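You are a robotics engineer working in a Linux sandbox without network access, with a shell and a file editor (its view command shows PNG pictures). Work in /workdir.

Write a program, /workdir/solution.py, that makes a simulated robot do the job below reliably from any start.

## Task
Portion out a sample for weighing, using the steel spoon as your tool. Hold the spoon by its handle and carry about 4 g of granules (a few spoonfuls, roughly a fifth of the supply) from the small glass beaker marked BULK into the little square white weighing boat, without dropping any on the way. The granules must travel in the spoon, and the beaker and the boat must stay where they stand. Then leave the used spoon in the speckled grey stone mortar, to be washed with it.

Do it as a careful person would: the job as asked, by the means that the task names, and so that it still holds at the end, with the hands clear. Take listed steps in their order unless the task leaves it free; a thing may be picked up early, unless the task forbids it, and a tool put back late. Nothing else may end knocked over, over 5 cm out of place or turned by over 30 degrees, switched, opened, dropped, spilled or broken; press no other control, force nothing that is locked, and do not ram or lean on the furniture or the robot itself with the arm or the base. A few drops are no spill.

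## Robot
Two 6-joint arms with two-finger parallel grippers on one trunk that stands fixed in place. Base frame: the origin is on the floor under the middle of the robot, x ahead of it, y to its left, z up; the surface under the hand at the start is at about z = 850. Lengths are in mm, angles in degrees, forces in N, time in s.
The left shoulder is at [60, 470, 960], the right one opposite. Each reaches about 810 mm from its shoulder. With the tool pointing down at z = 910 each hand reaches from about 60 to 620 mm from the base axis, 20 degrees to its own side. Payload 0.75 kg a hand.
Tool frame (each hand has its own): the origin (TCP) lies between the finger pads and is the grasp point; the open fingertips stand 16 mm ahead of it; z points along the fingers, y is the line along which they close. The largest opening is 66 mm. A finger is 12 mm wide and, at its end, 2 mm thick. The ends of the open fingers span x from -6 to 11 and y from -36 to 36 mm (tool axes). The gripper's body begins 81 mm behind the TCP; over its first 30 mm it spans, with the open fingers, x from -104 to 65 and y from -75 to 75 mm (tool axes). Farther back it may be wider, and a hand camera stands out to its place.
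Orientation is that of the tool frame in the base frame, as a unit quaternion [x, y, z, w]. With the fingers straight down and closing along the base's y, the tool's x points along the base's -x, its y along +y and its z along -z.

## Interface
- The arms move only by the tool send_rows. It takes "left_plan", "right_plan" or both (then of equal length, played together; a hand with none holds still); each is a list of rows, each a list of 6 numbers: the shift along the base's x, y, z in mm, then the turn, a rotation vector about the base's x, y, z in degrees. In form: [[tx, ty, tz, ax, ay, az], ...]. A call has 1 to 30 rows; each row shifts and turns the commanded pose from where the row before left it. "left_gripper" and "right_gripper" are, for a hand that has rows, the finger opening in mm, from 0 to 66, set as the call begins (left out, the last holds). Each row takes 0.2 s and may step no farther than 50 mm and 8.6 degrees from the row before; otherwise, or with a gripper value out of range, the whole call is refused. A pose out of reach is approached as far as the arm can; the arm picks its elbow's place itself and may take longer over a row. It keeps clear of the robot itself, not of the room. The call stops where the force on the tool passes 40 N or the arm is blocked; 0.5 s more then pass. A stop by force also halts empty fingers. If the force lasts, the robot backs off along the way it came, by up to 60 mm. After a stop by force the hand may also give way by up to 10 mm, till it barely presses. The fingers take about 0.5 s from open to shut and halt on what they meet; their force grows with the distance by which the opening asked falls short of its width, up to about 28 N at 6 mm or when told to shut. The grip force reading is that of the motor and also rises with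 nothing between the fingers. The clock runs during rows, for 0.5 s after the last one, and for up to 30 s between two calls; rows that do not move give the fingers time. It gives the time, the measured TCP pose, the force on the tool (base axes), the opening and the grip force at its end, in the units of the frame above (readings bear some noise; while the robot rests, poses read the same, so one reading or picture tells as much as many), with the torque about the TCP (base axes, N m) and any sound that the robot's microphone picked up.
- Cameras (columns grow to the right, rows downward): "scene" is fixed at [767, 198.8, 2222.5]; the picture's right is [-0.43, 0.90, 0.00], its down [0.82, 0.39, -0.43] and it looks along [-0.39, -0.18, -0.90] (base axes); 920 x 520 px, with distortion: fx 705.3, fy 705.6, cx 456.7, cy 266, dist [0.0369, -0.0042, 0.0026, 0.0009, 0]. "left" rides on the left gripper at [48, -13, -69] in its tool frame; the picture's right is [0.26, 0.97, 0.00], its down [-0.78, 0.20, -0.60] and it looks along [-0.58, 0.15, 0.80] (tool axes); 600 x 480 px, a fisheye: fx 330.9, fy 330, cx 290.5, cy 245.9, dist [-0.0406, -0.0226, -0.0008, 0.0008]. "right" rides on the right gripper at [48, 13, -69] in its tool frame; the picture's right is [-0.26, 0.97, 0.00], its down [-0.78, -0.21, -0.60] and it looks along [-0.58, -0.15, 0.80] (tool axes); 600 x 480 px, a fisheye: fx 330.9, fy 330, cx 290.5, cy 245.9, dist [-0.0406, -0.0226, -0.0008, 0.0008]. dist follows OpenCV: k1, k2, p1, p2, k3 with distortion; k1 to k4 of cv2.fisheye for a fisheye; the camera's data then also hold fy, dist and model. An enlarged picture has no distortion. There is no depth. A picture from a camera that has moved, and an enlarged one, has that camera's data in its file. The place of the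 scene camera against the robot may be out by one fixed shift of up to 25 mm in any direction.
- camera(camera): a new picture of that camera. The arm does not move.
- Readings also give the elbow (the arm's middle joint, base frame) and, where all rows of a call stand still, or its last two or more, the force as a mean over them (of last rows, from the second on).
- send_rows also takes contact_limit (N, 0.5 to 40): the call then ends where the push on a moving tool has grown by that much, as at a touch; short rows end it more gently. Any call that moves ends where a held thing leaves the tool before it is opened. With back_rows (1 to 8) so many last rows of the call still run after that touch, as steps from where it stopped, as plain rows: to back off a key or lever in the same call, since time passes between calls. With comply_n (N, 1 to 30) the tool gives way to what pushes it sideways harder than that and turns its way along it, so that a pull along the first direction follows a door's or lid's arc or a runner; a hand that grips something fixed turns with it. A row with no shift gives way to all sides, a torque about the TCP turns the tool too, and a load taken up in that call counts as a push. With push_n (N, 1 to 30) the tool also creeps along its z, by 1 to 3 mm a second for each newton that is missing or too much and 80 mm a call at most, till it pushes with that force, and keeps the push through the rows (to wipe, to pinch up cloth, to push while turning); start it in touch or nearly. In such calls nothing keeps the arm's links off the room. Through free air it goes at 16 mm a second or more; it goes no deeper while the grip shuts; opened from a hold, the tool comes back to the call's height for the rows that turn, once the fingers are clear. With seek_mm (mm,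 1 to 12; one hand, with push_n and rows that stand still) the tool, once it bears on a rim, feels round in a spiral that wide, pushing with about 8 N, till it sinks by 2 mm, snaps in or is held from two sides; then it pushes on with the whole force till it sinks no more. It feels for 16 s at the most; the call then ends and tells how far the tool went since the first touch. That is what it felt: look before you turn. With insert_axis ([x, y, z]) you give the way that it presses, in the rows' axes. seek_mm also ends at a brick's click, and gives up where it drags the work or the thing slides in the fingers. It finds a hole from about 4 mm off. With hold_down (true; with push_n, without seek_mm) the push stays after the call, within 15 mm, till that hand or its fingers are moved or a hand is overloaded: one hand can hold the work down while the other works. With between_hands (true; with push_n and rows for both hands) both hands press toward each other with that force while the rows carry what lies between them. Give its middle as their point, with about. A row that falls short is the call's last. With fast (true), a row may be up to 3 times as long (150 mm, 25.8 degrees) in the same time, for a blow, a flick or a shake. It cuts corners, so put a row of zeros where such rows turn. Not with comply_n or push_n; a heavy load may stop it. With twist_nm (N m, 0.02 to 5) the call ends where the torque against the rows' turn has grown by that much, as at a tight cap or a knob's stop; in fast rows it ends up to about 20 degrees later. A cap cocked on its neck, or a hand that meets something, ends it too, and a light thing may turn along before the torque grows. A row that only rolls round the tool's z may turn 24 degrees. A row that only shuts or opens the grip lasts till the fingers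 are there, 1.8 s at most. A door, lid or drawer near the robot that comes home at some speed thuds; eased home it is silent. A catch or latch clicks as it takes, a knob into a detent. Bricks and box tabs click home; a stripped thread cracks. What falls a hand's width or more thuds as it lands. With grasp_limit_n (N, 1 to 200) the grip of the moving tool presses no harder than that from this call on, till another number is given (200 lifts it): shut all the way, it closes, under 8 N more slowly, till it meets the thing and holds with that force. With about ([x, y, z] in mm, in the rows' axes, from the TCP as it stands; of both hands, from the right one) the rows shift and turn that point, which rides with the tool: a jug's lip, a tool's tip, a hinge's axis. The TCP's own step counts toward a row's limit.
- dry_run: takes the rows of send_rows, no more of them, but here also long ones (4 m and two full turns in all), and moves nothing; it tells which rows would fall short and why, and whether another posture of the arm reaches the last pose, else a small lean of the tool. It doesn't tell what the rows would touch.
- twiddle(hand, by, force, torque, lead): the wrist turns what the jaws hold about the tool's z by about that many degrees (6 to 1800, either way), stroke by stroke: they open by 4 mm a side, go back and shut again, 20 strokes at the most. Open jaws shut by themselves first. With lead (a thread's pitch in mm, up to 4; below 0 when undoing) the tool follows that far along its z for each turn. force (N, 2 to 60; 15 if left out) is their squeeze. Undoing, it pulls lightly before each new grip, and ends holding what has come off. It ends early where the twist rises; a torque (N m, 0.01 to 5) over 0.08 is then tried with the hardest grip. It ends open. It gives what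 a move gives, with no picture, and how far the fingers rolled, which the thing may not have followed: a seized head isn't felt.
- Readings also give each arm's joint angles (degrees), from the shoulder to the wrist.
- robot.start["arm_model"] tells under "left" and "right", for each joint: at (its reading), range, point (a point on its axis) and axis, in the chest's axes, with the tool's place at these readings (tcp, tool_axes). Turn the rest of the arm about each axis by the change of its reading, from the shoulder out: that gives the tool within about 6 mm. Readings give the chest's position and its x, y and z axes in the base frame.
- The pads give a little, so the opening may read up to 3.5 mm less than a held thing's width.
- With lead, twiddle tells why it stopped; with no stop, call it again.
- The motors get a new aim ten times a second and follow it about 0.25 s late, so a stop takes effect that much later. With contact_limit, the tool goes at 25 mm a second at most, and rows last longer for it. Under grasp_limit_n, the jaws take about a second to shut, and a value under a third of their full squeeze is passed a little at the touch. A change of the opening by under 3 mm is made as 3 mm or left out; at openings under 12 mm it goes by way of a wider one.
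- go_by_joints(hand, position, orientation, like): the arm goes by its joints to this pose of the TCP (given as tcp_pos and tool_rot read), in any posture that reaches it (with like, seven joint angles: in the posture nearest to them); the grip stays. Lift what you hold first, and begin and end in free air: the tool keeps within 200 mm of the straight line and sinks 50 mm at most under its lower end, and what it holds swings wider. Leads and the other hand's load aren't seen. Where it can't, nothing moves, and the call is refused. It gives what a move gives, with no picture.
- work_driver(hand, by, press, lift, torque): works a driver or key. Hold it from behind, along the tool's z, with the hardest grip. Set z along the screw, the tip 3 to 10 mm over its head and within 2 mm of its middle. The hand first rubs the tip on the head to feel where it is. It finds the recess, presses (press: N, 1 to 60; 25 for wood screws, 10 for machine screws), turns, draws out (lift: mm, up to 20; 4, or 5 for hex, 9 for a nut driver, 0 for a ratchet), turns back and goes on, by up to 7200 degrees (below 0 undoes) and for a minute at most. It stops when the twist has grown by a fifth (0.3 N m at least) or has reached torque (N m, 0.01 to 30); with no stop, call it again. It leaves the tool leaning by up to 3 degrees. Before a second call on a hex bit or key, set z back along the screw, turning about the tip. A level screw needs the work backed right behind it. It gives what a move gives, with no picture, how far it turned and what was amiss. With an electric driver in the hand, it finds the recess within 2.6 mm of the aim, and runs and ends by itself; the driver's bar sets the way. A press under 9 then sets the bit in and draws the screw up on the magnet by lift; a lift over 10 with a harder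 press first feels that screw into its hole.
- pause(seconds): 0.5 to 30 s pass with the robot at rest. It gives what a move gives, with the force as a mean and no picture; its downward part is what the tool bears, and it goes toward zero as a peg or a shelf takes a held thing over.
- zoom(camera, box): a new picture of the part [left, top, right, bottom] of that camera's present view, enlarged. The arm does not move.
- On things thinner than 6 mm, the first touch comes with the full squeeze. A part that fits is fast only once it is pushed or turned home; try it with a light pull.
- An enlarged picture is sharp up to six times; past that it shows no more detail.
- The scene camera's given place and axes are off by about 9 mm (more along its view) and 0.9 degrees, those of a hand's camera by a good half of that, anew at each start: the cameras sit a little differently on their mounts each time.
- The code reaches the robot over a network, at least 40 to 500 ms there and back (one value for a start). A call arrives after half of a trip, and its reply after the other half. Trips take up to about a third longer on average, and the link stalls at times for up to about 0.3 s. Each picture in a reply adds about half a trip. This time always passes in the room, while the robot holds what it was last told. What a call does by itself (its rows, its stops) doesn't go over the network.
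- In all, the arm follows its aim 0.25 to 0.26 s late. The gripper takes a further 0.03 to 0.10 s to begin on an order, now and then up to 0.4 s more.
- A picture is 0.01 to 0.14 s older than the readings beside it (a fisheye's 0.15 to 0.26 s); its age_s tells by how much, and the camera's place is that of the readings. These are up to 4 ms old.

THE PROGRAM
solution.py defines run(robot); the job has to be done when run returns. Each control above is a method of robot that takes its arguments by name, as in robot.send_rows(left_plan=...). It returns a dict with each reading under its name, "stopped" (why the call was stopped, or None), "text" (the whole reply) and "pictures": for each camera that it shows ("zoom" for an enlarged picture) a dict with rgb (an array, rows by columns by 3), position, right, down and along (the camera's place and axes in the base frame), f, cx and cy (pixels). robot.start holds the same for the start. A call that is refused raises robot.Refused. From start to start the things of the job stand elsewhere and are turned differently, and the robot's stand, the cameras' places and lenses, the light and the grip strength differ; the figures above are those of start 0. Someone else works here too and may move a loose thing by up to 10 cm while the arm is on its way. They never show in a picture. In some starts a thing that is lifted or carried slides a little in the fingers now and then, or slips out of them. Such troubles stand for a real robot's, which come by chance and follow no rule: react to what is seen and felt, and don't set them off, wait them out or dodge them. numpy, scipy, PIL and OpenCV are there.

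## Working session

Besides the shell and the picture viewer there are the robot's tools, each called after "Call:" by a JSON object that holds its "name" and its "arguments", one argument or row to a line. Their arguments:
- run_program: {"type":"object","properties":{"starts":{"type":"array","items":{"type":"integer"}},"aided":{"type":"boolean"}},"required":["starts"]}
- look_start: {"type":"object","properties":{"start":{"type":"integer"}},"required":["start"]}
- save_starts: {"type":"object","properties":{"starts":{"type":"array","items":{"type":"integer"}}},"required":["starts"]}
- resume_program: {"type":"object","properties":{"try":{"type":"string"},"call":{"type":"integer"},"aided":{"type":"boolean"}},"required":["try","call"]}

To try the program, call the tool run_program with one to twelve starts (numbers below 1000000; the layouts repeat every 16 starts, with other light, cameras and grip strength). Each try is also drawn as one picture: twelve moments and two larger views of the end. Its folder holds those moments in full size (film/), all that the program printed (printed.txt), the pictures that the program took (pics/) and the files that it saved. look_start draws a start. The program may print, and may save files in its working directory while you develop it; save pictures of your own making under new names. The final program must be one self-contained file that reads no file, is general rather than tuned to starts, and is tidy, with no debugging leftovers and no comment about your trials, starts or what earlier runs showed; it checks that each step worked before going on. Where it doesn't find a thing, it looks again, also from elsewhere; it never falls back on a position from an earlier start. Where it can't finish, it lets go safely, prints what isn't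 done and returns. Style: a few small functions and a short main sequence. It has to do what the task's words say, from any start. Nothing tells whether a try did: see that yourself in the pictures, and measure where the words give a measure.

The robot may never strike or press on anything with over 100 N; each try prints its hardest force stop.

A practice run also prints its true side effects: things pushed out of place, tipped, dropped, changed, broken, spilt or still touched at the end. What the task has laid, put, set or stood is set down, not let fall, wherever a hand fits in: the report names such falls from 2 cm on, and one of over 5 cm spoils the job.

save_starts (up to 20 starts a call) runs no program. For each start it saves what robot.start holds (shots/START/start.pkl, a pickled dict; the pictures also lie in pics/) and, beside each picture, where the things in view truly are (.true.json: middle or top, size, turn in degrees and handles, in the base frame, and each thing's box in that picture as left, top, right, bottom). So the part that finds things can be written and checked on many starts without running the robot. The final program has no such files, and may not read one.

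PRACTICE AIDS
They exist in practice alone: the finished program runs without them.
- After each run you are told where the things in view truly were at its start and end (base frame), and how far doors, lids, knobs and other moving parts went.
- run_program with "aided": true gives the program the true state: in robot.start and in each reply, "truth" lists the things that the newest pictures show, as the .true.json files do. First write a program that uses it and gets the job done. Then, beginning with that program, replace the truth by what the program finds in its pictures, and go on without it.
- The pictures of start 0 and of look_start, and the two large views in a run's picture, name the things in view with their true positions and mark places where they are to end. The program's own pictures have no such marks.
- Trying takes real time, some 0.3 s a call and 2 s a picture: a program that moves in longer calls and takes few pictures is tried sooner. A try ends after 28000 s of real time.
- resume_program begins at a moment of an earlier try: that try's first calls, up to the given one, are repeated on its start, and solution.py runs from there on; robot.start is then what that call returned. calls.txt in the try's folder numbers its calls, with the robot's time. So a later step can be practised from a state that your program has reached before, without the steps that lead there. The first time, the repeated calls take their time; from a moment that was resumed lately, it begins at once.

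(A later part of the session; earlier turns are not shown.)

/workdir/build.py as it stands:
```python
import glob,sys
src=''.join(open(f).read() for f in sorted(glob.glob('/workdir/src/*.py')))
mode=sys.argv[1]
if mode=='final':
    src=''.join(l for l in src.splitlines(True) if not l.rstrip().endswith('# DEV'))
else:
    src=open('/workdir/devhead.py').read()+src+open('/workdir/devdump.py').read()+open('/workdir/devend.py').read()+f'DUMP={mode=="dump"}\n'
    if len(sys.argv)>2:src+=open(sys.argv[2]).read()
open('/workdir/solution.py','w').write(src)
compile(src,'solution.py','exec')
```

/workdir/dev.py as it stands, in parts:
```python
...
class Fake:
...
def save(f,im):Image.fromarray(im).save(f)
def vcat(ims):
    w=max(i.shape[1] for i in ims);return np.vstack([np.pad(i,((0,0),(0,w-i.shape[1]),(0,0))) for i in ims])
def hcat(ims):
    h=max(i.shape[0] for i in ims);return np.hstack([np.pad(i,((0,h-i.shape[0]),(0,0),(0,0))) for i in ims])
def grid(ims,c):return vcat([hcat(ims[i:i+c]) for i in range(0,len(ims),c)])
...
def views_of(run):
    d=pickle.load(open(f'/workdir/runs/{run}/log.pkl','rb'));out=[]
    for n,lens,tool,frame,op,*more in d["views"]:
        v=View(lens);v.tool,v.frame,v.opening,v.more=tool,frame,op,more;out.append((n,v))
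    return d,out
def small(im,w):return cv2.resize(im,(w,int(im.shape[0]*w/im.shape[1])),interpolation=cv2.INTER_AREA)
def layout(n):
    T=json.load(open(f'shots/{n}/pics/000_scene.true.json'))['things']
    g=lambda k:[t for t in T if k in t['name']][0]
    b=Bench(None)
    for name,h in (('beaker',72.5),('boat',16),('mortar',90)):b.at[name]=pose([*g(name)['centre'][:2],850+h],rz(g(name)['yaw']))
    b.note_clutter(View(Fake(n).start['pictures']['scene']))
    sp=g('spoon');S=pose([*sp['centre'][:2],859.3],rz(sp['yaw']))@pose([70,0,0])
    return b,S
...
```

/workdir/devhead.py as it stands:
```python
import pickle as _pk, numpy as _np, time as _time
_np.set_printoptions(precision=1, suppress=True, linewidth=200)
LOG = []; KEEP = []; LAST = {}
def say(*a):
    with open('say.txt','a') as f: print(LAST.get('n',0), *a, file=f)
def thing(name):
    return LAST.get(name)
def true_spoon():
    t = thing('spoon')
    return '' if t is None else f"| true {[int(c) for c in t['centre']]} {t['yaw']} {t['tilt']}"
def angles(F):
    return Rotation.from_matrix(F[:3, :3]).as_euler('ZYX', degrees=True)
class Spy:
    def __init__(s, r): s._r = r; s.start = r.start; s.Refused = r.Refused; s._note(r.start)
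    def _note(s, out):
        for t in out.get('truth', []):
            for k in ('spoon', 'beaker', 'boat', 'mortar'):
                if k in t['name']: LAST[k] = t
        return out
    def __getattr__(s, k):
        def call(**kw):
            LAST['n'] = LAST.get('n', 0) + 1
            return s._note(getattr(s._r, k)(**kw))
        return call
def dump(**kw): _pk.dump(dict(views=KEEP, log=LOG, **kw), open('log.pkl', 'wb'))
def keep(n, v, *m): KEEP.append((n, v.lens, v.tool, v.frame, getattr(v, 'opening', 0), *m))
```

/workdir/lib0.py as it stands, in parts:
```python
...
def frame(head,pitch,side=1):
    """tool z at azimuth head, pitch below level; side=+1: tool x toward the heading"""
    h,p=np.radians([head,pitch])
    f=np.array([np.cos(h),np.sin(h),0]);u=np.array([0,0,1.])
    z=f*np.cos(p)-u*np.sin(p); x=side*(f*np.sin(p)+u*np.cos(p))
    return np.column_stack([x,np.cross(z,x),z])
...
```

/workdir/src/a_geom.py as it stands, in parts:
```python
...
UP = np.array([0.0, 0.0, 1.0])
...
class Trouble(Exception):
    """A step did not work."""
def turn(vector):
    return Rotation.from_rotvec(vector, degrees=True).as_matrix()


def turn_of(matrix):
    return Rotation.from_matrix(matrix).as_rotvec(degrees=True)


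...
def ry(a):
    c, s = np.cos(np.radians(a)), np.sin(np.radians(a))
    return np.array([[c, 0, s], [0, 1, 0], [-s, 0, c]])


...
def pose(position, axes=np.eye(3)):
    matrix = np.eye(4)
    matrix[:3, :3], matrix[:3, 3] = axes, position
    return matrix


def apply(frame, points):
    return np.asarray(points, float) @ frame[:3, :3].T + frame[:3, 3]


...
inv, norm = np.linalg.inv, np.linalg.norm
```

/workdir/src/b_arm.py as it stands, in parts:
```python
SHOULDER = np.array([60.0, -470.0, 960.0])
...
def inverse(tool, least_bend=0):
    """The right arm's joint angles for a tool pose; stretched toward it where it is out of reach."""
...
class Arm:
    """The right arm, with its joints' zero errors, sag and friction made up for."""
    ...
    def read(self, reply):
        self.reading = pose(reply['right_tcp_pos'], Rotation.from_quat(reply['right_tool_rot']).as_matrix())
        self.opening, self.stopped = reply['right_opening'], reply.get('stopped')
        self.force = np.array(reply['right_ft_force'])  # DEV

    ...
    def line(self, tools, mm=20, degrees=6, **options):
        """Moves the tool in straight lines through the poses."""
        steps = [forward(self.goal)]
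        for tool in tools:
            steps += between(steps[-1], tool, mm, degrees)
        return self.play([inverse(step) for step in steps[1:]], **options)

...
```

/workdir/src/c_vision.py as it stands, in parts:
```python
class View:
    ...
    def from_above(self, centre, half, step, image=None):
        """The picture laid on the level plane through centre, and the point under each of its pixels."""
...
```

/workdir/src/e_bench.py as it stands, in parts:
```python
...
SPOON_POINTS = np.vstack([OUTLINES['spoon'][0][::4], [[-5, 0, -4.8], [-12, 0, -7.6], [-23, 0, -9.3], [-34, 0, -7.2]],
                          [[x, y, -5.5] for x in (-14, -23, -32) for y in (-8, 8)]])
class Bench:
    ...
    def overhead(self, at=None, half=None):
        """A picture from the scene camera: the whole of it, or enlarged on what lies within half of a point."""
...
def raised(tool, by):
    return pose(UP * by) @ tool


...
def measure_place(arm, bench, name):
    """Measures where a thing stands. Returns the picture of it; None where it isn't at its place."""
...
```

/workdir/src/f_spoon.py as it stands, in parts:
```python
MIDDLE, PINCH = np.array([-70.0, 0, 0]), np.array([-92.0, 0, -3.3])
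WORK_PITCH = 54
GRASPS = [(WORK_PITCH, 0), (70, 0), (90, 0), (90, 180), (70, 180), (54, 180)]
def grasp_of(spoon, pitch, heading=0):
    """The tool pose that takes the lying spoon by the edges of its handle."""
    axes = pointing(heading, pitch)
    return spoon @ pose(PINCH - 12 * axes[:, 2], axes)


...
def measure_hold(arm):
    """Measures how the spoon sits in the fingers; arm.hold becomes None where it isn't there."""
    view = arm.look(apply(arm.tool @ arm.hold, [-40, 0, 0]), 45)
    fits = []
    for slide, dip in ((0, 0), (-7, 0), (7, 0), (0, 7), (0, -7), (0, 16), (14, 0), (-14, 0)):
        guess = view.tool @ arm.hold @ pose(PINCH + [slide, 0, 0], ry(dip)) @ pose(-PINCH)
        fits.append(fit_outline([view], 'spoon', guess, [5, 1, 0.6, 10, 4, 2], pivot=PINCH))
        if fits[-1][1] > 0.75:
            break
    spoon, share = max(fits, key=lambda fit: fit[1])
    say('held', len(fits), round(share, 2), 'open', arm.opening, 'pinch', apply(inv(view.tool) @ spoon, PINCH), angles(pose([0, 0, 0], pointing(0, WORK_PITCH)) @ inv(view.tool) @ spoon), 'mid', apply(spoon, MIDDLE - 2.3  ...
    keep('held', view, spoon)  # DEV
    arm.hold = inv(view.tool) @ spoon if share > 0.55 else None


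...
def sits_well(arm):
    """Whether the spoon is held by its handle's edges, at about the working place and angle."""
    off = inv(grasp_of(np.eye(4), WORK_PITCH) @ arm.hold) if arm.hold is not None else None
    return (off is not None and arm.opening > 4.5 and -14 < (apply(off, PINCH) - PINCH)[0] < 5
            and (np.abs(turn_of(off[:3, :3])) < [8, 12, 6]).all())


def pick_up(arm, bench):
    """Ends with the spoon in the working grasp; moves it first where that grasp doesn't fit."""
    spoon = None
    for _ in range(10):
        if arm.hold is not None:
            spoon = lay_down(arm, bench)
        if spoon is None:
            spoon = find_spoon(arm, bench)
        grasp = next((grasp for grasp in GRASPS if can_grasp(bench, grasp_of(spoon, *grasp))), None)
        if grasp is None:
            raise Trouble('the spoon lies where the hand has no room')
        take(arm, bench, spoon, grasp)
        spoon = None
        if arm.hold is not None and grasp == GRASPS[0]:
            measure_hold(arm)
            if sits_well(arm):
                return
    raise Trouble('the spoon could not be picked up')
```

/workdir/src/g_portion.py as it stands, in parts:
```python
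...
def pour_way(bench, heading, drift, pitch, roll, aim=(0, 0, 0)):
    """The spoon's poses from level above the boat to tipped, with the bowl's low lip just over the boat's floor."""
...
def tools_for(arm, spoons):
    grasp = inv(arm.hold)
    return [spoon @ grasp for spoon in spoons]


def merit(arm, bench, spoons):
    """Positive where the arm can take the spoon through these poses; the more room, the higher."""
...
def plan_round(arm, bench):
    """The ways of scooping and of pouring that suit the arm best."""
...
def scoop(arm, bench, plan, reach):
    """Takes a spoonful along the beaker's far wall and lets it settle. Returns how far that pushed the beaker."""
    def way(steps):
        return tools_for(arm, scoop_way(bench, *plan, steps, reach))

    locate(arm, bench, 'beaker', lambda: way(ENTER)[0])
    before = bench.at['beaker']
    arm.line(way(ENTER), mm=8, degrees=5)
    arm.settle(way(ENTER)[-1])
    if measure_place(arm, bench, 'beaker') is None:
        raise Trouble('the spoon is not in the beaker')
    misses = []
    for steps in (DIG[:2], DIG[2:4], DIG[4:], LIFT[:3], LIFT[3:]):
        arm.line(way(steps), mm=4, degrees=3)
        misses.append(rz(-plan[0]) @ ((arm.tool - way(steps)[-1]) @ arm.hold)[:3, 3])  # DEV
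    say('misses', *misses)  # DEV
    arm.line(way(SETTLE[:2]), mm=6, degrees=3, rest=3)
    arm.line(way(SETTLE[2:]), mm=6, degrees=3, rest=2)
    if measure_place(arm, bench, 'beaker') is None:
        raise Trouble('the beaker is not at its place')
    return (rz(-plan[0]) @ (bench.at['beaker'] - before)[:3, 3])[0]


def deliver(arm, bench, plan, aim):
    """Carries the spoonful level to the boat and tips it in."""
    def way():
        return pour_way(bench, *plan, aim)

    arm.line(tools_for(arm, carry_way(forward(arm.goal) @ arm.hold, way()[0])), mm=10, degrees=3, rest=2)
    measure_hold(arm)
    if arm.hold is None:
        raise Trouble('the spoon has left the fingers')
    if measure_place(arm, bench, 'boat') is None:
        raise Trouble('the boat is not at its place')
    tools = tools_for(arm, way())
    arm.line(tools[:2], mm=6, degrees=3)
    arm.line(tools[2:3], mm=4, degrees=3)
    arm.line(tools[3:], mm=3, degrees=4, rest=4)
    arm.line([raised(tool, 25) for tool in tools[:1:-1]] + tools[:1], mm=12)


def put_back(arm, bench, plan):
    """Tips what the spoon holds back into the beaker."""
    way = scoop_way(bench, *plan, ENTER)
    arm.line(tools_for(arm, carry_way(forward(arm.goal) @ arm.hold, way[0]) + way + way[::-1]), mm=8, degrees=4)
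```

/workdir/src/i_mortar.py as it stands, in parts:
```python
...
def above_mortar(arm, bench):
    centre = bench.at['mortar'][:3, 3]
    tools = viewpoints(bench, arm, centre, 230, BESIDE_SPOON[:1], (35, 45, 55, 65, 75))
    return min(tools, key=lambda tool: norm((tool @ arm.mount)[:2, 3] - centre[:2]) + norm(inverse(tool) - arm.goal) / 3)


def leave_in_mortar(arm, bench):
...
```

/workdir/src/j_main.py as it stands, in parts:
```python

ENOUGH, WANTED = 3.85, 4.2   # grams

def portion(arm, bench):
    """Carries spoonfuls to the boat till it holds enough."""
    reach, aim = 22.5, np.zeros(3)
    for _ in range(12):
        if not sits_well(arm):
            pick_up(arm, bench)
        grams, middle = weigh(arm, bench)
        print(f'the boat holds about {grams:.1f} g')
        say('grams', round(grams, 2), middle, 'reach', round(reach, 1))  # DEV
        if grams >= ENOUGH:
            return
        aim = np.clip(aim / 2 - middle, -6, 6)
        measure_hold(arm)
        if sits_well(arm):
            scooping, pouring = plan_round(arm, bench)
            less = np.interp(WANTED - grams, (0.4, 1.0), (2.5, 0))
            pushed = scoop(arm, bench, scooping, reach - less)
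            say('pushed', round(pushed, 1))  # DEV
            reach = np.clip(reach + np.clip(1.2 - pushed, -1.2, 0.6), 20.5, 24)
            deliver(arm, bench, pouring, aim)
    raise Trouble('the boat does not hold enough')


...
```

View /workdir/v/a.png

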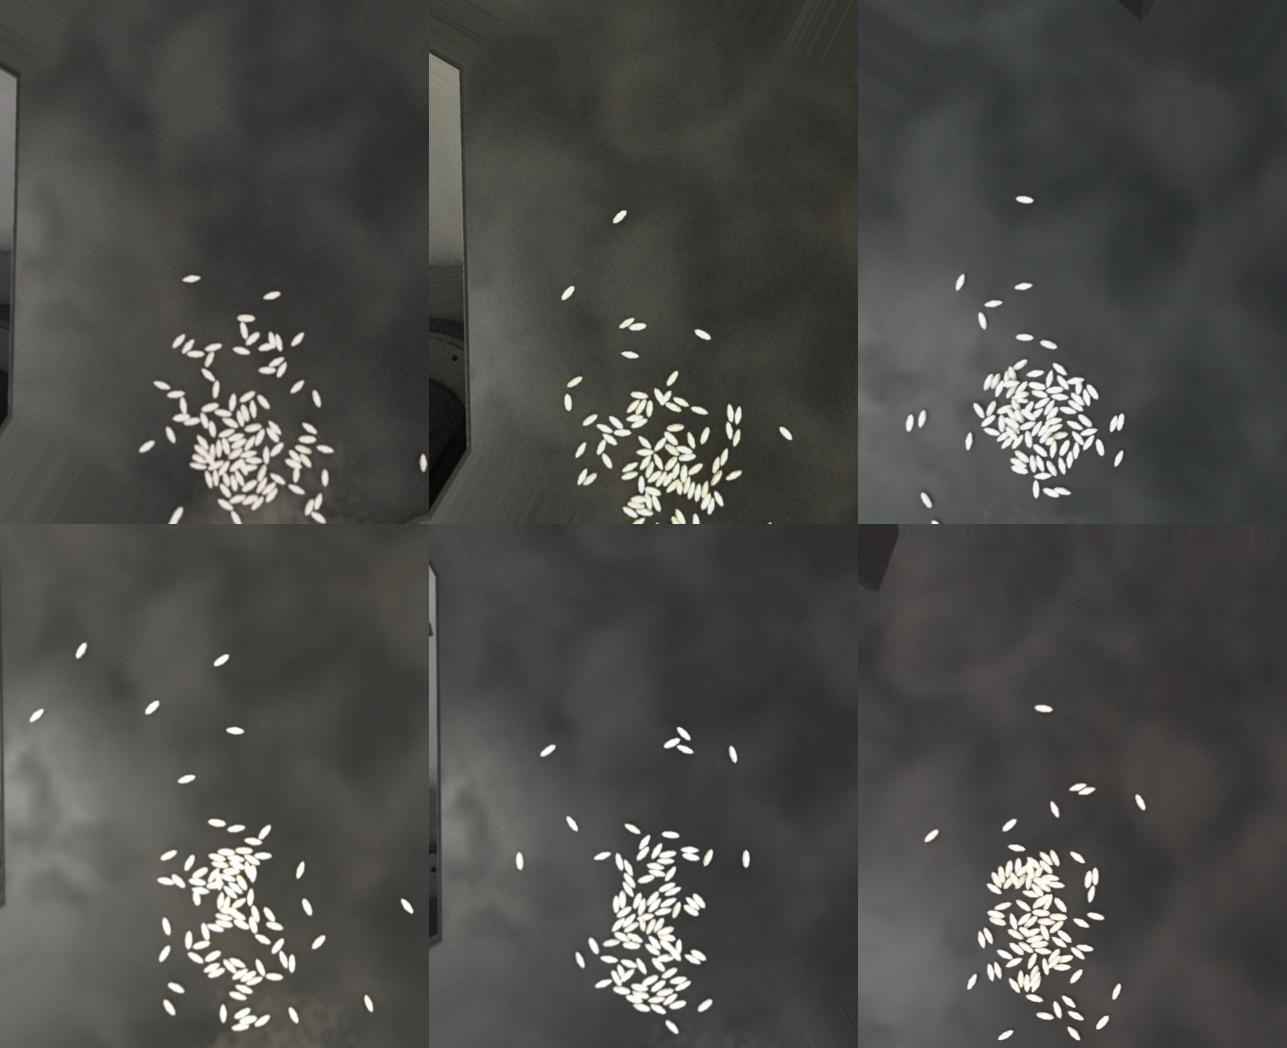

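View /workdir/v/b.png

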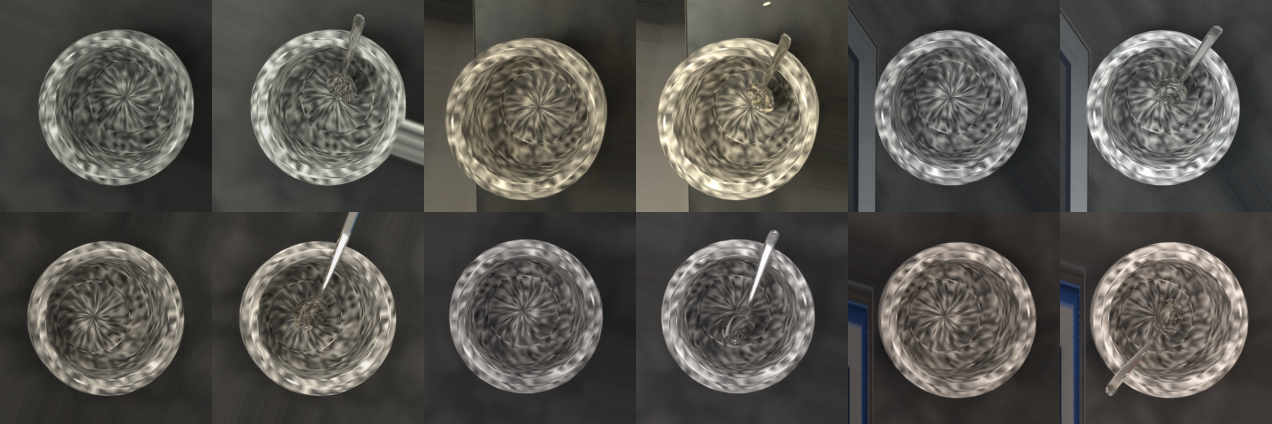

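```bash
cd /workdir; cat >> dev.py <<'E'
def strays(v,at,z):
    c=np.r_[(at['boat']+at['beaker'])[:2,3]/2,z+1];im,P=v.from_above(c,(170,330),.6)
    bg=cv2.medianBlur(im.astype(np.uint8),31).astype(np.float32)
    m=(im>bg*1.6+25)&(bg<np.median(im)*1.9)
    for k,r in (('boat',27),('beaker',30),('mortar',66)):
        for h in np.linspace(0,1,6):
            top=at[k][:3,3];top=np.r_[top[:2],z+(top[2]-z)*h];e=v.frame[:3,3];g=e+(top-e)*(e[2]-z)/(e[2]-top[2])
            if k=='boat':m&=np.abs((P-g)@at[k][:3,:3])[...,:2].max(-1)>32
            else:m&=norm(P[...,:2]-g[:2],axis=2)>r+2
    n,lab,st,cen=cv2.connectedComponentsWithStats(m.astype(np.uint8))
    return [P[int(c[1]),int(c[0])] for s,c in zip(st[1:],cen[1:]) if 6<s[4]*.36<60 and max(s[2:4])<28 and P[int(c[1]),int(c[0])][0]>at['boat'][0,3]-170]
E
python -c "
exec(open('dev.py').read())
b=[];c=[]
for s in (32,33,34,37,38,39):
  d,V=views_of(f'027_start{s}')
  H=[V[i][1] for i in range(1,len(V)) if V[i][0]=='held' and V[i-1][0]=='count'][1:]
  b+=[small(v.rgb[40:400,170:430],100) for v in H]
  v=[v for n,v in V if n=='sall'][0];S=strays(v,d['at'],d['z']);print(s,len(H),[p[:2].round().tolist() for p in S])
  c+=[v.from_above(p,30,.6,v.rgb)[0] for p in S]
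save('v/a.png',vcat([grid(b,12),grid(c,12)]))
"
```

```text
32 4 []
33 5 [[337.0, 141.0]]
34 4 [[324.0, 181.0]]
37 3 []
38 4 [[411.0, 47.0]]
39 4 [[215.0, 195.0]]
```

View /workdir/v/a.png

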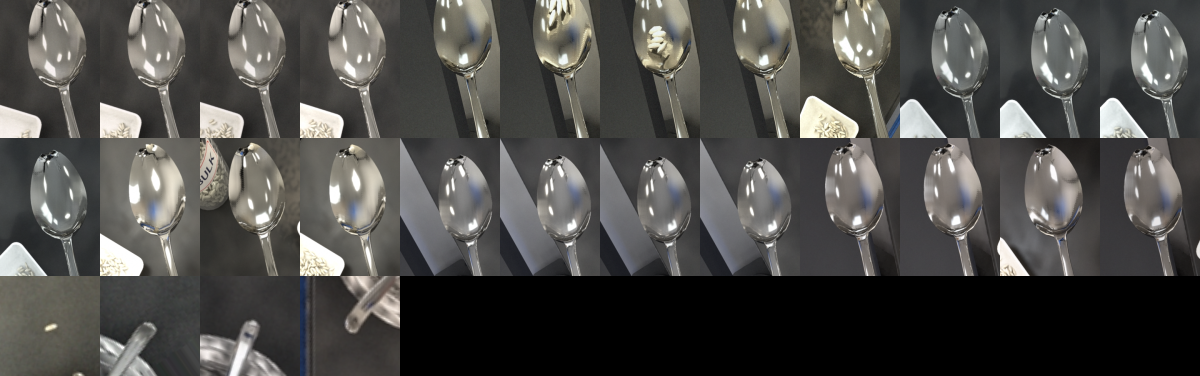

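```bash
cd /workdir; grep -hE "plan|calib" runs/027_start33/say.txt; for s in 32 34 37 38 39; do grep -hE "plan" runs/027_start$s/say.txt | cut -c1-45 | tr '\n' ' '; echo; done; grep -h plan runs/026_start8/say.txt runs/026_start8/printed.txt 2>/dev/null| head -3;  python -c "
exec(open('dev.py').read())
d,V=views_of('027_start33')
H=[v for n,v in V if n=='held']
save('v/a.png',grid([small(v.rgb[0:330,170:430],200) for v in H[2:]],5))
"
```

```text
22 calibration 18 [ 0.   0.  -0.4 -3.4 -0.7  1.5] [-7.3  0.2  5.5] [417.5 -76.1 923.8] [304.5  18.  867.3] 0.5
77 plan (140, -20) (120, 0, 80, -90) [14.5 16.  16.7] 26 73
107 plan (130, 0) (120, 0, 80, -90) [15.9 15.8 16.4] 26 70
138 plan (130, 0) (120, 0, 80, -90) [15.9 15.8 16.4] 24 69
167 plan (130, 0) (120, 0, 80, -90) [15.9 15.8 16.4] 28 68
195 plan (130, 0) (110, 0, 80, -90) [15.9 16.3 16.5] 26 68
48 plan (90, 0) (80, 0, 80, -90) [15.6 15.7 1 79 plan (90, 0) (80, 0, 80, -90) [15.7 15.6 1 111 plan (90, 0) (80, 0, 80, -90) [15.6 15.8  144 plan (90, 0) (80, 0, 80, -90) [15.6 15.7  
50 plan (110, 0) (100, 0, 80, -90) [16.2 16.4 80 plan (110, 0) (100, 0, 80, -90) [16.2 16.4 110 plan (110, 0) (100, 0, 80, -90) [16.2 16. 141 plan (110, 0) (100, 0, 80, -90) [16.2 16. 
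50 plan (90, 0) (90, 0, 80, -90) [16.  16.3 1 79 plan (300, 0) (300, 0, 60, 90) [16.1 15.9  109 plan (90, 0) (90, 0, 80, -90) [16.  16.3  
85 plan (110, 0) (110, 0, 80, -90) [16.  15.9 113 plan (110, 0) (110, 0, 80, -90) [16.  15. 144 plan (110, 0) (110, 0, 80, -90) [16.1 15. 174 plan (110, 0) (110, 0, 80, -90) [16.1 15. 
74 plan (120, 0) (120, 0, 80, -90) [16.3 16.1 103 plan (120, 0) (120, 0, 80, -90) [16.3 16. 131 plan (120, 0) (110, 0, 80, -90) [16.4 16. 160 plan (120, 0) (120, 0, 80, -90) [16.3 16. 
64 plan (140, -20) (100, 0, 80, -90) [14.  16.5 16.5] 24 80
95 plan (140, -20) (100, 0, 80, -90) [14.5 16.5 16.5] 24 91
126 plan (140, -20) (100, 0, 80, -90) [13.7 16.5 16.5] 24 93
```

View /workdir/v/a.png

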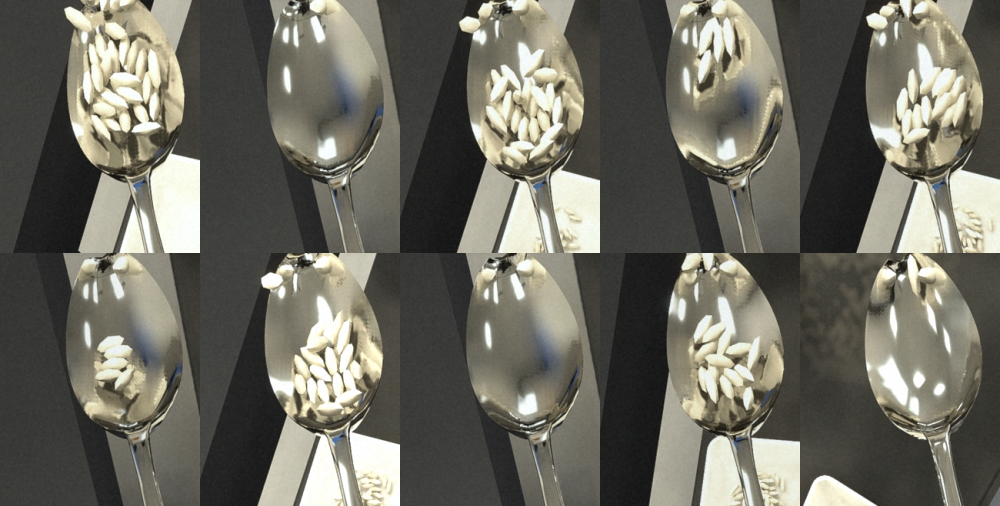

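```bash
cd /workdir; cat > t9.py <<'E'
exec(open('dev.py').read())
def say(*a):pass
C=[(60,120),(68,130),(75,180),(105,0),(110,45),(120,60)]
for n in range(16):
    b,S=layout(n);arm=Arm(Fake(n));row=[]
    for dip in (-6,4):
      arm.hold=inv(grasp_of(np.eye(4),54))@pose(PINCH,ry(dip))@pose(-PINCH)
      for p,r in C:
        ms=[merit(arm,b,pour_way(b,h,d,p,s*r)) for h in range(0,360,15) for d in (0,-30,30,-60,60,-90,90,-120,120) for s in (1,-1)]
        row.append('%3d/%2d'%(max(ms),sum(m>0 for m in ms)))
      row.append('|')
    print('%2d'%n,int(norm(b.at['boat'][:2,3]-SHOULDER[:2])),' '.join(row),flush=True)
E
time python t9.py
```

```text
 0 536   9/ 1  15/ 5 -16/ 0  16/32  16/21  12/11 |   6/ 6   5/15   3/ 2  16/38  16/27  16/18 |
 1 545  -2/ 0   0/ 0 -11/ 0   6/20  11/ 4  16/ 1 |  -1/ 0   6/10   1/ 1  16/28  15/17   3/ 4 |
 2 570   1/ 2   6/ 9  -7/ 0   5/26  16/24  16/15 |   6/15   9/18   6/ 1   9/22  16/20  16/18 |
 3 604   4/ 4  10/ 8  -2/ 0 -16/ 0  15/10  15/11 |  16/ 8   6/ 9   0/ 0 -16/ 0  15/14  16/14 |
 4 652  13/ 5  13/ 7   5/ 4 -16/ 0 -16/ 0 -16/ 0 |   0/ 0   5/ 4  -2/ 0 -16/ 0 -16/ 0 -16/ 0 |
 5 418  15/11  15/23   6/ 4  16/100  16/80  16/29 |  16/24  16/23  15/ 7  17/94  17/87  17/74 |
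 6 499  -1/ 0   9/ 4 -16/ 0  16/48  16/41  16/10 |   4/ 9   4/14   0/ 1  16/56  16/54  16/39 |
 7 461  10/ 1   6/ 1  -5/ 0   0/30   0/ 0   0/ 0 |   0/ 0   0/ 0   0/ 0  16/22  15/22   0/ 5 |
 8 583   0/ 1   5/10  -6/ 0 -13/ 0  16/14  14/ 4 |   2/ 6  10/ 9   0/ 0  -3/ 0  16/15  12/10 |
 9 483  13/ 1   6/ 1  -3/ 0  15/36  15/12  15/ 5 |  16/ 2  16/ 4  12/ 3  16/46  16/39   3/16 |
10 553   4/ 2   6/ 8 -10/ 0  15/28  16/17  16/18 |  16/ 6  15/15   2/ 2  16/38  16/19  16/21 |
11 460  12/ 5   9/10  -5/ 0  13/58  15/54  16/13 |  15/15  12/14   0/ 0  16/82  16/81  16/61 |
12 537  15/ 3  15/ 8 -16/ 0  16/50  16/27  16/19 |  16/ 9  16/19  15/ 3  16/38  16/24  16/22 |
13 547  -1/ 0   3/ 8 -10/ 0  16/42  16/25  16/11 |  16/ 3  16/12  -3/ 0  15/32  16/18  16/16 |
14 532  -3/ 0   1/ 2 -16/ 0  16/36  16/19  16/15 |  16/ 2  16/ 8  14/ 1  16/36  15/19   9/15 |
15 658  12/ 4  14/ 7   5/ 3 -16/ 0 -16/ 0 -16/ 0 |  15/ 5  14/ 7   6/ 5 -16/ 0 -16/ 0 -16/ 0 |
real	1m2.764s
user	1m2.446s
sys	0m0.101s
```

```bash
cd /workdir; cat > ed.py <<'E'
def sub(p,*pairs):
    s=open(p).read()
    for a,b in pairs:
        assert s.count(a)==1,(p,a,s.count(a))
        s=s.replace(a,b)
    open(p,'w').write(s)
E
python - <<'E'
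from ed import sub
sub('src/g_portion.py',('''def deliver(''','''def overturned(arm, bench, spoon):
    """The tipped spoon turned about its tip so that the bowl faces down, as far as the arm allows."""
    twists = sorted(product(range(-24, 25, 8), repeat=3), key=norm)
    spoons = [pose(spoon[:3, 3], turn(twist) @ spoon[:3, :3]) for twist in twists]
    spoons.sort(key=lambda turned: max(turned[2, 2], -0.33))
    return next((turned for turned in spoons if merit(arm, bench, [spoon, turned]) > 3), spoon)


def deliver('''),
("""    arm.line(tools[3:], mm=3, degrees=4, rest=4)
""","""    arm.line(tools[3:], mm=3, degrees=4, rest=3)
    lifted = raised(way()[-1], 12)
    arm.line(tools_for(arm, [lifted, overturned(arm, bench, lifted)]), mm=5, degrees=5, rest=3)
    say('over', np.degrees(np.arccos((arm.tool @ arm.hold)[2, 2])).round())  # DEV
"""))
sub('src/h_heap.py',("1200.0","1240.0"))
sub('src/j_main.py',("3.85, 4.2","3.8, 4.15"))
E
cat > t9.py <<'E'
exec(open('dev.py').read())
def say(*a):pass
for n in range(16):
    b,S=layout(n);arm=Arm(Fake(n));row=[]
    for dip in (-6,0,4):
      arm.hold=inv(grasp_of(np.eye(4),54))@pose(PINCH,ry(dip))@pose(-PINCH)
      sc,po=plan_round(arm,b);w=raised(pour_way(b,*po)[-1],12);o=overturned(arm,b,w)
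      row.append(f"{po} {np.degrees(np.arccos(o[2,2])):.0f} low {apply(o,SPOON_POINTS)[:,2].min()-850:.0f} dq {np.abs(inverse(o@inv(arm.hold))-inverse(w@inv(arm.hold))).max():.0f}")
    print('%2d'%n,' | '.join(row),flush=True)
E
time python t9.py
cat > t11.py <<'E'
exec(open('dev.py').read())
def changed(views,centre):
    maps=[]
    for v in views:
        im,P=v.from_above(centre-UP*20,60,.7);im=np.log(im+10);maps.append(im-gaussian_filter(im,10))
    d=np.abs(gaussian_filter(maps[1]-maps[0],1));m=norm(P-(centre-UP*20),axis=2)<55
    return d*m,m
ims=[]
for s in (32,33,34,37,38,39):
  d,V=views_of(f'027_start{s}');W=[v for n,v in V if n in('m0','m1')]
  D,m=changed(W,W[0].more[0]);print(s,np.median(D[m]).round(4),[round((D>t).sum()*.49) for t in (.05,.08,.12)])
  ims.append(np.repeat(np.clip(D*1500,0,255).astype(np.uint8)[...,None],3,2))
save('v/a.png',hcat(ims))
E
python t11.py
```

```text
 0 (0, 0, 80, 90) 114 low 24 dq 47 | (80, 0, 80, -90) 114 low 24 dq 27 | (80, 0, 80, -90) 114 low 24 dq 29
 1 (120, 0, 80, -90) 109 low 24 dq 47 | (120, 0, 80, -90) 112 low 24 dq 58 | (120, 0, 80, -90) 112 low 24 dq 65
 2 (110, 0, 80, -90) 112 low 24 dq 32 | (110, 0, 80, -90) 112 low 24 dq 41 | (110, 0, 80, -90) 112 low 24 dq 46
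 3 (100, 0, 80, -90) 112 low 24 dq 26 | (110, 0, 80, -90) 110 low 24 dq 34 | (110, 0, 80, -90) 110 low 24 dq 38
 4 (100, 0, 60, -90) 114 low 24 dq 34 | (10, 0, 70, 90) 110 low 25 dq 33 | (110, 0, 80, -90) 110 low 24 dq 75
 5 (300, 0, 60, 90) 111 low 25 dq 58 | (90, 0, 80, -90) 114 low 24 dq 33 | (90, 0, 80, -90) 114 low 24 dq 36
 6 (110, 0, 80, -90) 112 low 24 dq 28 | (110, 0, 80, -90) 112 low 24 dq 33 | (110, 0, 80, -90) 110 low 24 dq 66
 7 (120, 0, 80, -90) 108 low 24 dq 27 | (120, 0, 80, -90) 111 low 24 dq 26 | (100, 0, 80, -90) 114 low 24 dq 23
 8 (120, 0, 80, -90) 111 low 24 dq 30 | (100, 0, 80, -90) 114 low 24 dq 29 | (100, 0, 80, -90) 114 low 24 dq 31
 9 (110, 0, 80, -90) 108 low 24 dq 35 | (110, 0, 80, -90) 112 low 24 dq 26 | (120, 0, 80, -90) 112 low 24 dq 66
10 (100, -30, 80, -90) 110 low 24 dq 16 | (80, 0, 80, -90) 113 low 24 dq 29 | (100, 0, 80, -90) 114 low 24 dq 39
11 (100, 0, 80, -90) 112 low 24 dq 27 | (120, -30, 80, -90) 114 low 24 dq 29 | (80, 0, 80, -90) 114 low 24 dq 29
12 (100, 0, 80, -90) 114 low 24 dq 27 | (110, 0, 80, -90) 112 low 24 dq 39 | (110, 0, 80, -90) 110 low 24 dq 74
13 (10, 0, 80, 90) 114 low 24 dq 52 | (130, -30, 80, -90) 114 low 24 dq 30 | (130, -30, 80, -90) 114 low 24 dq 33
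14 (140, 30, 60, -90) 114 low 24 dq 31 | (110, -30, 80, -90) 115 low 24 dq 24 | (110, 0, 80, -90) 110 low 24 dq 41
15 (90, 0, 60, -90) 114 low 24 dq 29 | (100, 0, 70, -90) 114 low 24 dq 52 | (100, 0, 70, -90) 114 low 24 dq 59
32 0.0114 [1485, 952, 636]
33 0.0111 [1628, 1167, 862]
34 0.0142 [1633, 1048, 727]
37 0.016 [1935, 1287, 903]
38 0.0183 [1886, 1381, 1037]
39 0.017 [1527, 807, 544]
real	0m52.323s
user	0m51.460s
sys	0m0.152s
```

View /workdir/v/a.png

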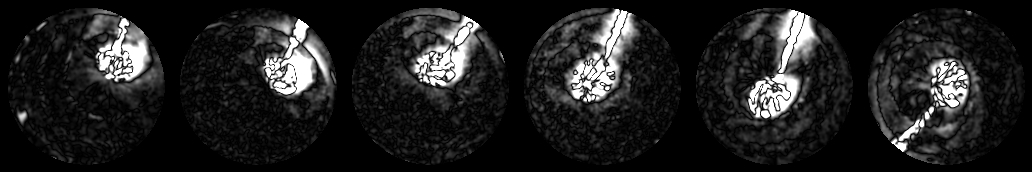

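```bash
cd /workdir; python - <<'E'
from ed import sub
sub('src/g_portion.py',("range(-24, 25, 8)","range(-16, 17, 8)"),("-0.33))","-0.3))"),
("""    if measure_place(arm, bench, 'beaker') is None:
        raise Trouble('the beaker is not at its place')
    return""","""    measure_place(arm, bench, 'beaker')
    return"""),
("    before = bench.at['beaker']\n","    before = bench.at['beaker']\n    _h = arm.hold; measure_hold(arm); arm.hold = _h  # DEV\n"),
("""    if measure_place(arm, bench, 'boat') is None:
        raise Trouble('the boat is not at its place')
""","""    if measure_place(arm, bench, 'boat') is None:
        return False
"""),
('''and tips it in."""''','''and tips it in; False where the boat isn't there."""'''),
("+ tools[:1], mm=12)\n","+ tools[:1], mm=12)\n    return True\n"))
sub('src/f_spoon.py',('''"""Measures how the spoon sits in the fingers; arm.hold becomes None where it isn't there."""''','''"""Measures how the spoon sits in the fingers and tells whether that worked; arm.hold is None once it is gone."""'''),
("    arm.hold = inv(view.tool) @ spoon if share > 0.55 else None\n","""    if share > 0.55:
        arm.hold = inv(view.tool) @ spoon
    elif arm.opening < 1:
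        arm.hold = None
    return share > 0.55
"""),
("""    off = inv(grasp_of(np.eye(4), WORK_PITCH) @ arm.hold) if arm.hold is not None else None
    return (off is not None and arm.opening > 4.5 and -14 < (apply(off, PINCH) - PINCH)[0] < 5
            and (np.abs(turn_of(off[:3, :3])) < [8, 12, 6]).all())
""","""    if arm.hold is None or not measure_hold(arm):
        return False
    off = inv(grasp_of(np.eye(4), WORK_PITCH) @ arm.hold)
    slide, twist = (apply(off, PINCH) - PINCH)[0], np.abs(turn_of(off[:3, :3]))
    return arm.opening > 4.5 and -14 < slide < 5 and (twist < [8, 12, 6]).all()
"""),
("""        if arm.hold is not None and grasp == GRASPS[0]:
            measure_hold(arm)
            if sits_well(arm):
                return
""","""        if grasp == GRASPS[0] and sits_well(arm):
            return
"""))
sub('src/i_mortar.py',("""    centre = bench.at['mortar'][:3, 3]
    views = bench.empty_mortar, bench.overhead(centre, 80)
    keep('m0', views[0], centre); keep('m1', views[1], centre)  # DEV
    return True
""","""    centre = bench.at['mortar'][:3, 3] - 20 * UP
    (before, points), (after, _) = (view.from_above(centre, 55, 1) for view in (bench.empty_mortar, bench.overhead(centre, 80)))
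    change = np.log((after + 10) / (before + 10))
    changed = np.abs(gaussian_filter(change - gaussian_filter(change, 7), 0.7)) > 0.08
    say('changed', changed[norm(points - centre, axis=2) < 55].sum())  # DEV
    keep('m1', bench.overhead(centre, 90), centre)  # DEV
    return changed[norm(points - centre, axis=2) < 55].sum() > 250
"""))
sub('src/j_main.py',("""        if not sits_well(arm):
            pick_up(arm, bench)
        grams""","        grams"),
("""        aim = np.clip(aim / 2 - middle, -6, 6)
        measure_hold(arm)
        if sits_well(arm):
            scooping, pouring = plan_round(arm, bench)
            less = np.interp(WANTED - grams, (0.4, 1.0), (2.5, 0))
            pushed = scoop(arm, bench, scooping, reach - less)
            say('pushed', round(pushed, 1))  # DEV
            reach = np.clip(reach + np.clip(1.2 - pushed, -1.2, 0.6), 20.5, 24)
            deliver(arm, bench, pouring, aim)
""","""        if not sits_well(arm):
            pick_up(arm, bench)
        scooping, pouring = plan_round(arm, bench)
        pushed = scoop(arm, bench, scooping, reach - np.interp(WANTED - grams, (0.4, 1.0), (2.5, 0)))
        say('pushed', round(pushed, 1))  # DEV
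        reach = np.clip(reach + np.clip(1.2 - pushed, -1.2, 0.6), 20.5, 24)
        aim = np.clip(aim / 2 - middle, -6, 6)
        if not deliver(arm, bench, pouring, aim):
            put_back(arm, bench, scooping)
"""),
("""    if arm.hold is not None:
        measure_hold(arm)
    if not sits_well""","    if not sits_well"))
E
cat > rep.py <<'E'
exec(open('dev.py').read())
import re
runs=sorted(glob.glob(f'runs/{sys.argv[1]}_start*'),key=lambda r:int(r.split('start')[1]));crops=[]
for r in runs:
    L=open(r+'/say.txt').read().splitlines();g=lambda k:[l.split() for l in L if l.split()[1]==k]
    H=[(l.split()[0],float(l.split()[3]),np.array([float(x) for x in re.findall(r'-?\d+\.\d*',l[l.index('pinch'):l.index('mid')])])) for l in L if l.split()[1]=='held']
    jumps=[f"{b[0]}:{b[1]}{(b[2]-a[2]).round(1)}" for a,b in zip(H,H[1:]) if (np.abs(b[2]-a[2])>[1.5,1,1.5,1.5,2,4]).any()]
    d,V=views_of(r[5:]);v=[v for n,v in V if n=='sall'];S=[]
    if v:S=[p for p in strays(v[0],d['at'],d['z'])];crops+=[cv2.putText(v[0].from_above(p,30,.6,v[0].rgb)[0].copy(),r.split('start')[1],(2,12),0,.4,(255,255,0)) for p in S]
    print(r[5:],'g',[x[2] for x in g('grams')][1:],'push',[x[2] for x in g('pushed')],'over',min([x[2] for x in g('over')] or [0]),'takes',len(g('shut')),'minshare',min([h[1] for h in H] or [0]),'chg',[x[2] for x in g('changed')],'stops',len(g('STOP')),'strays',len(S),*jumps)
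if crops:save('v/a.png',grid(crops,12))
E
python build.py dev
```

```text
(no output)
```

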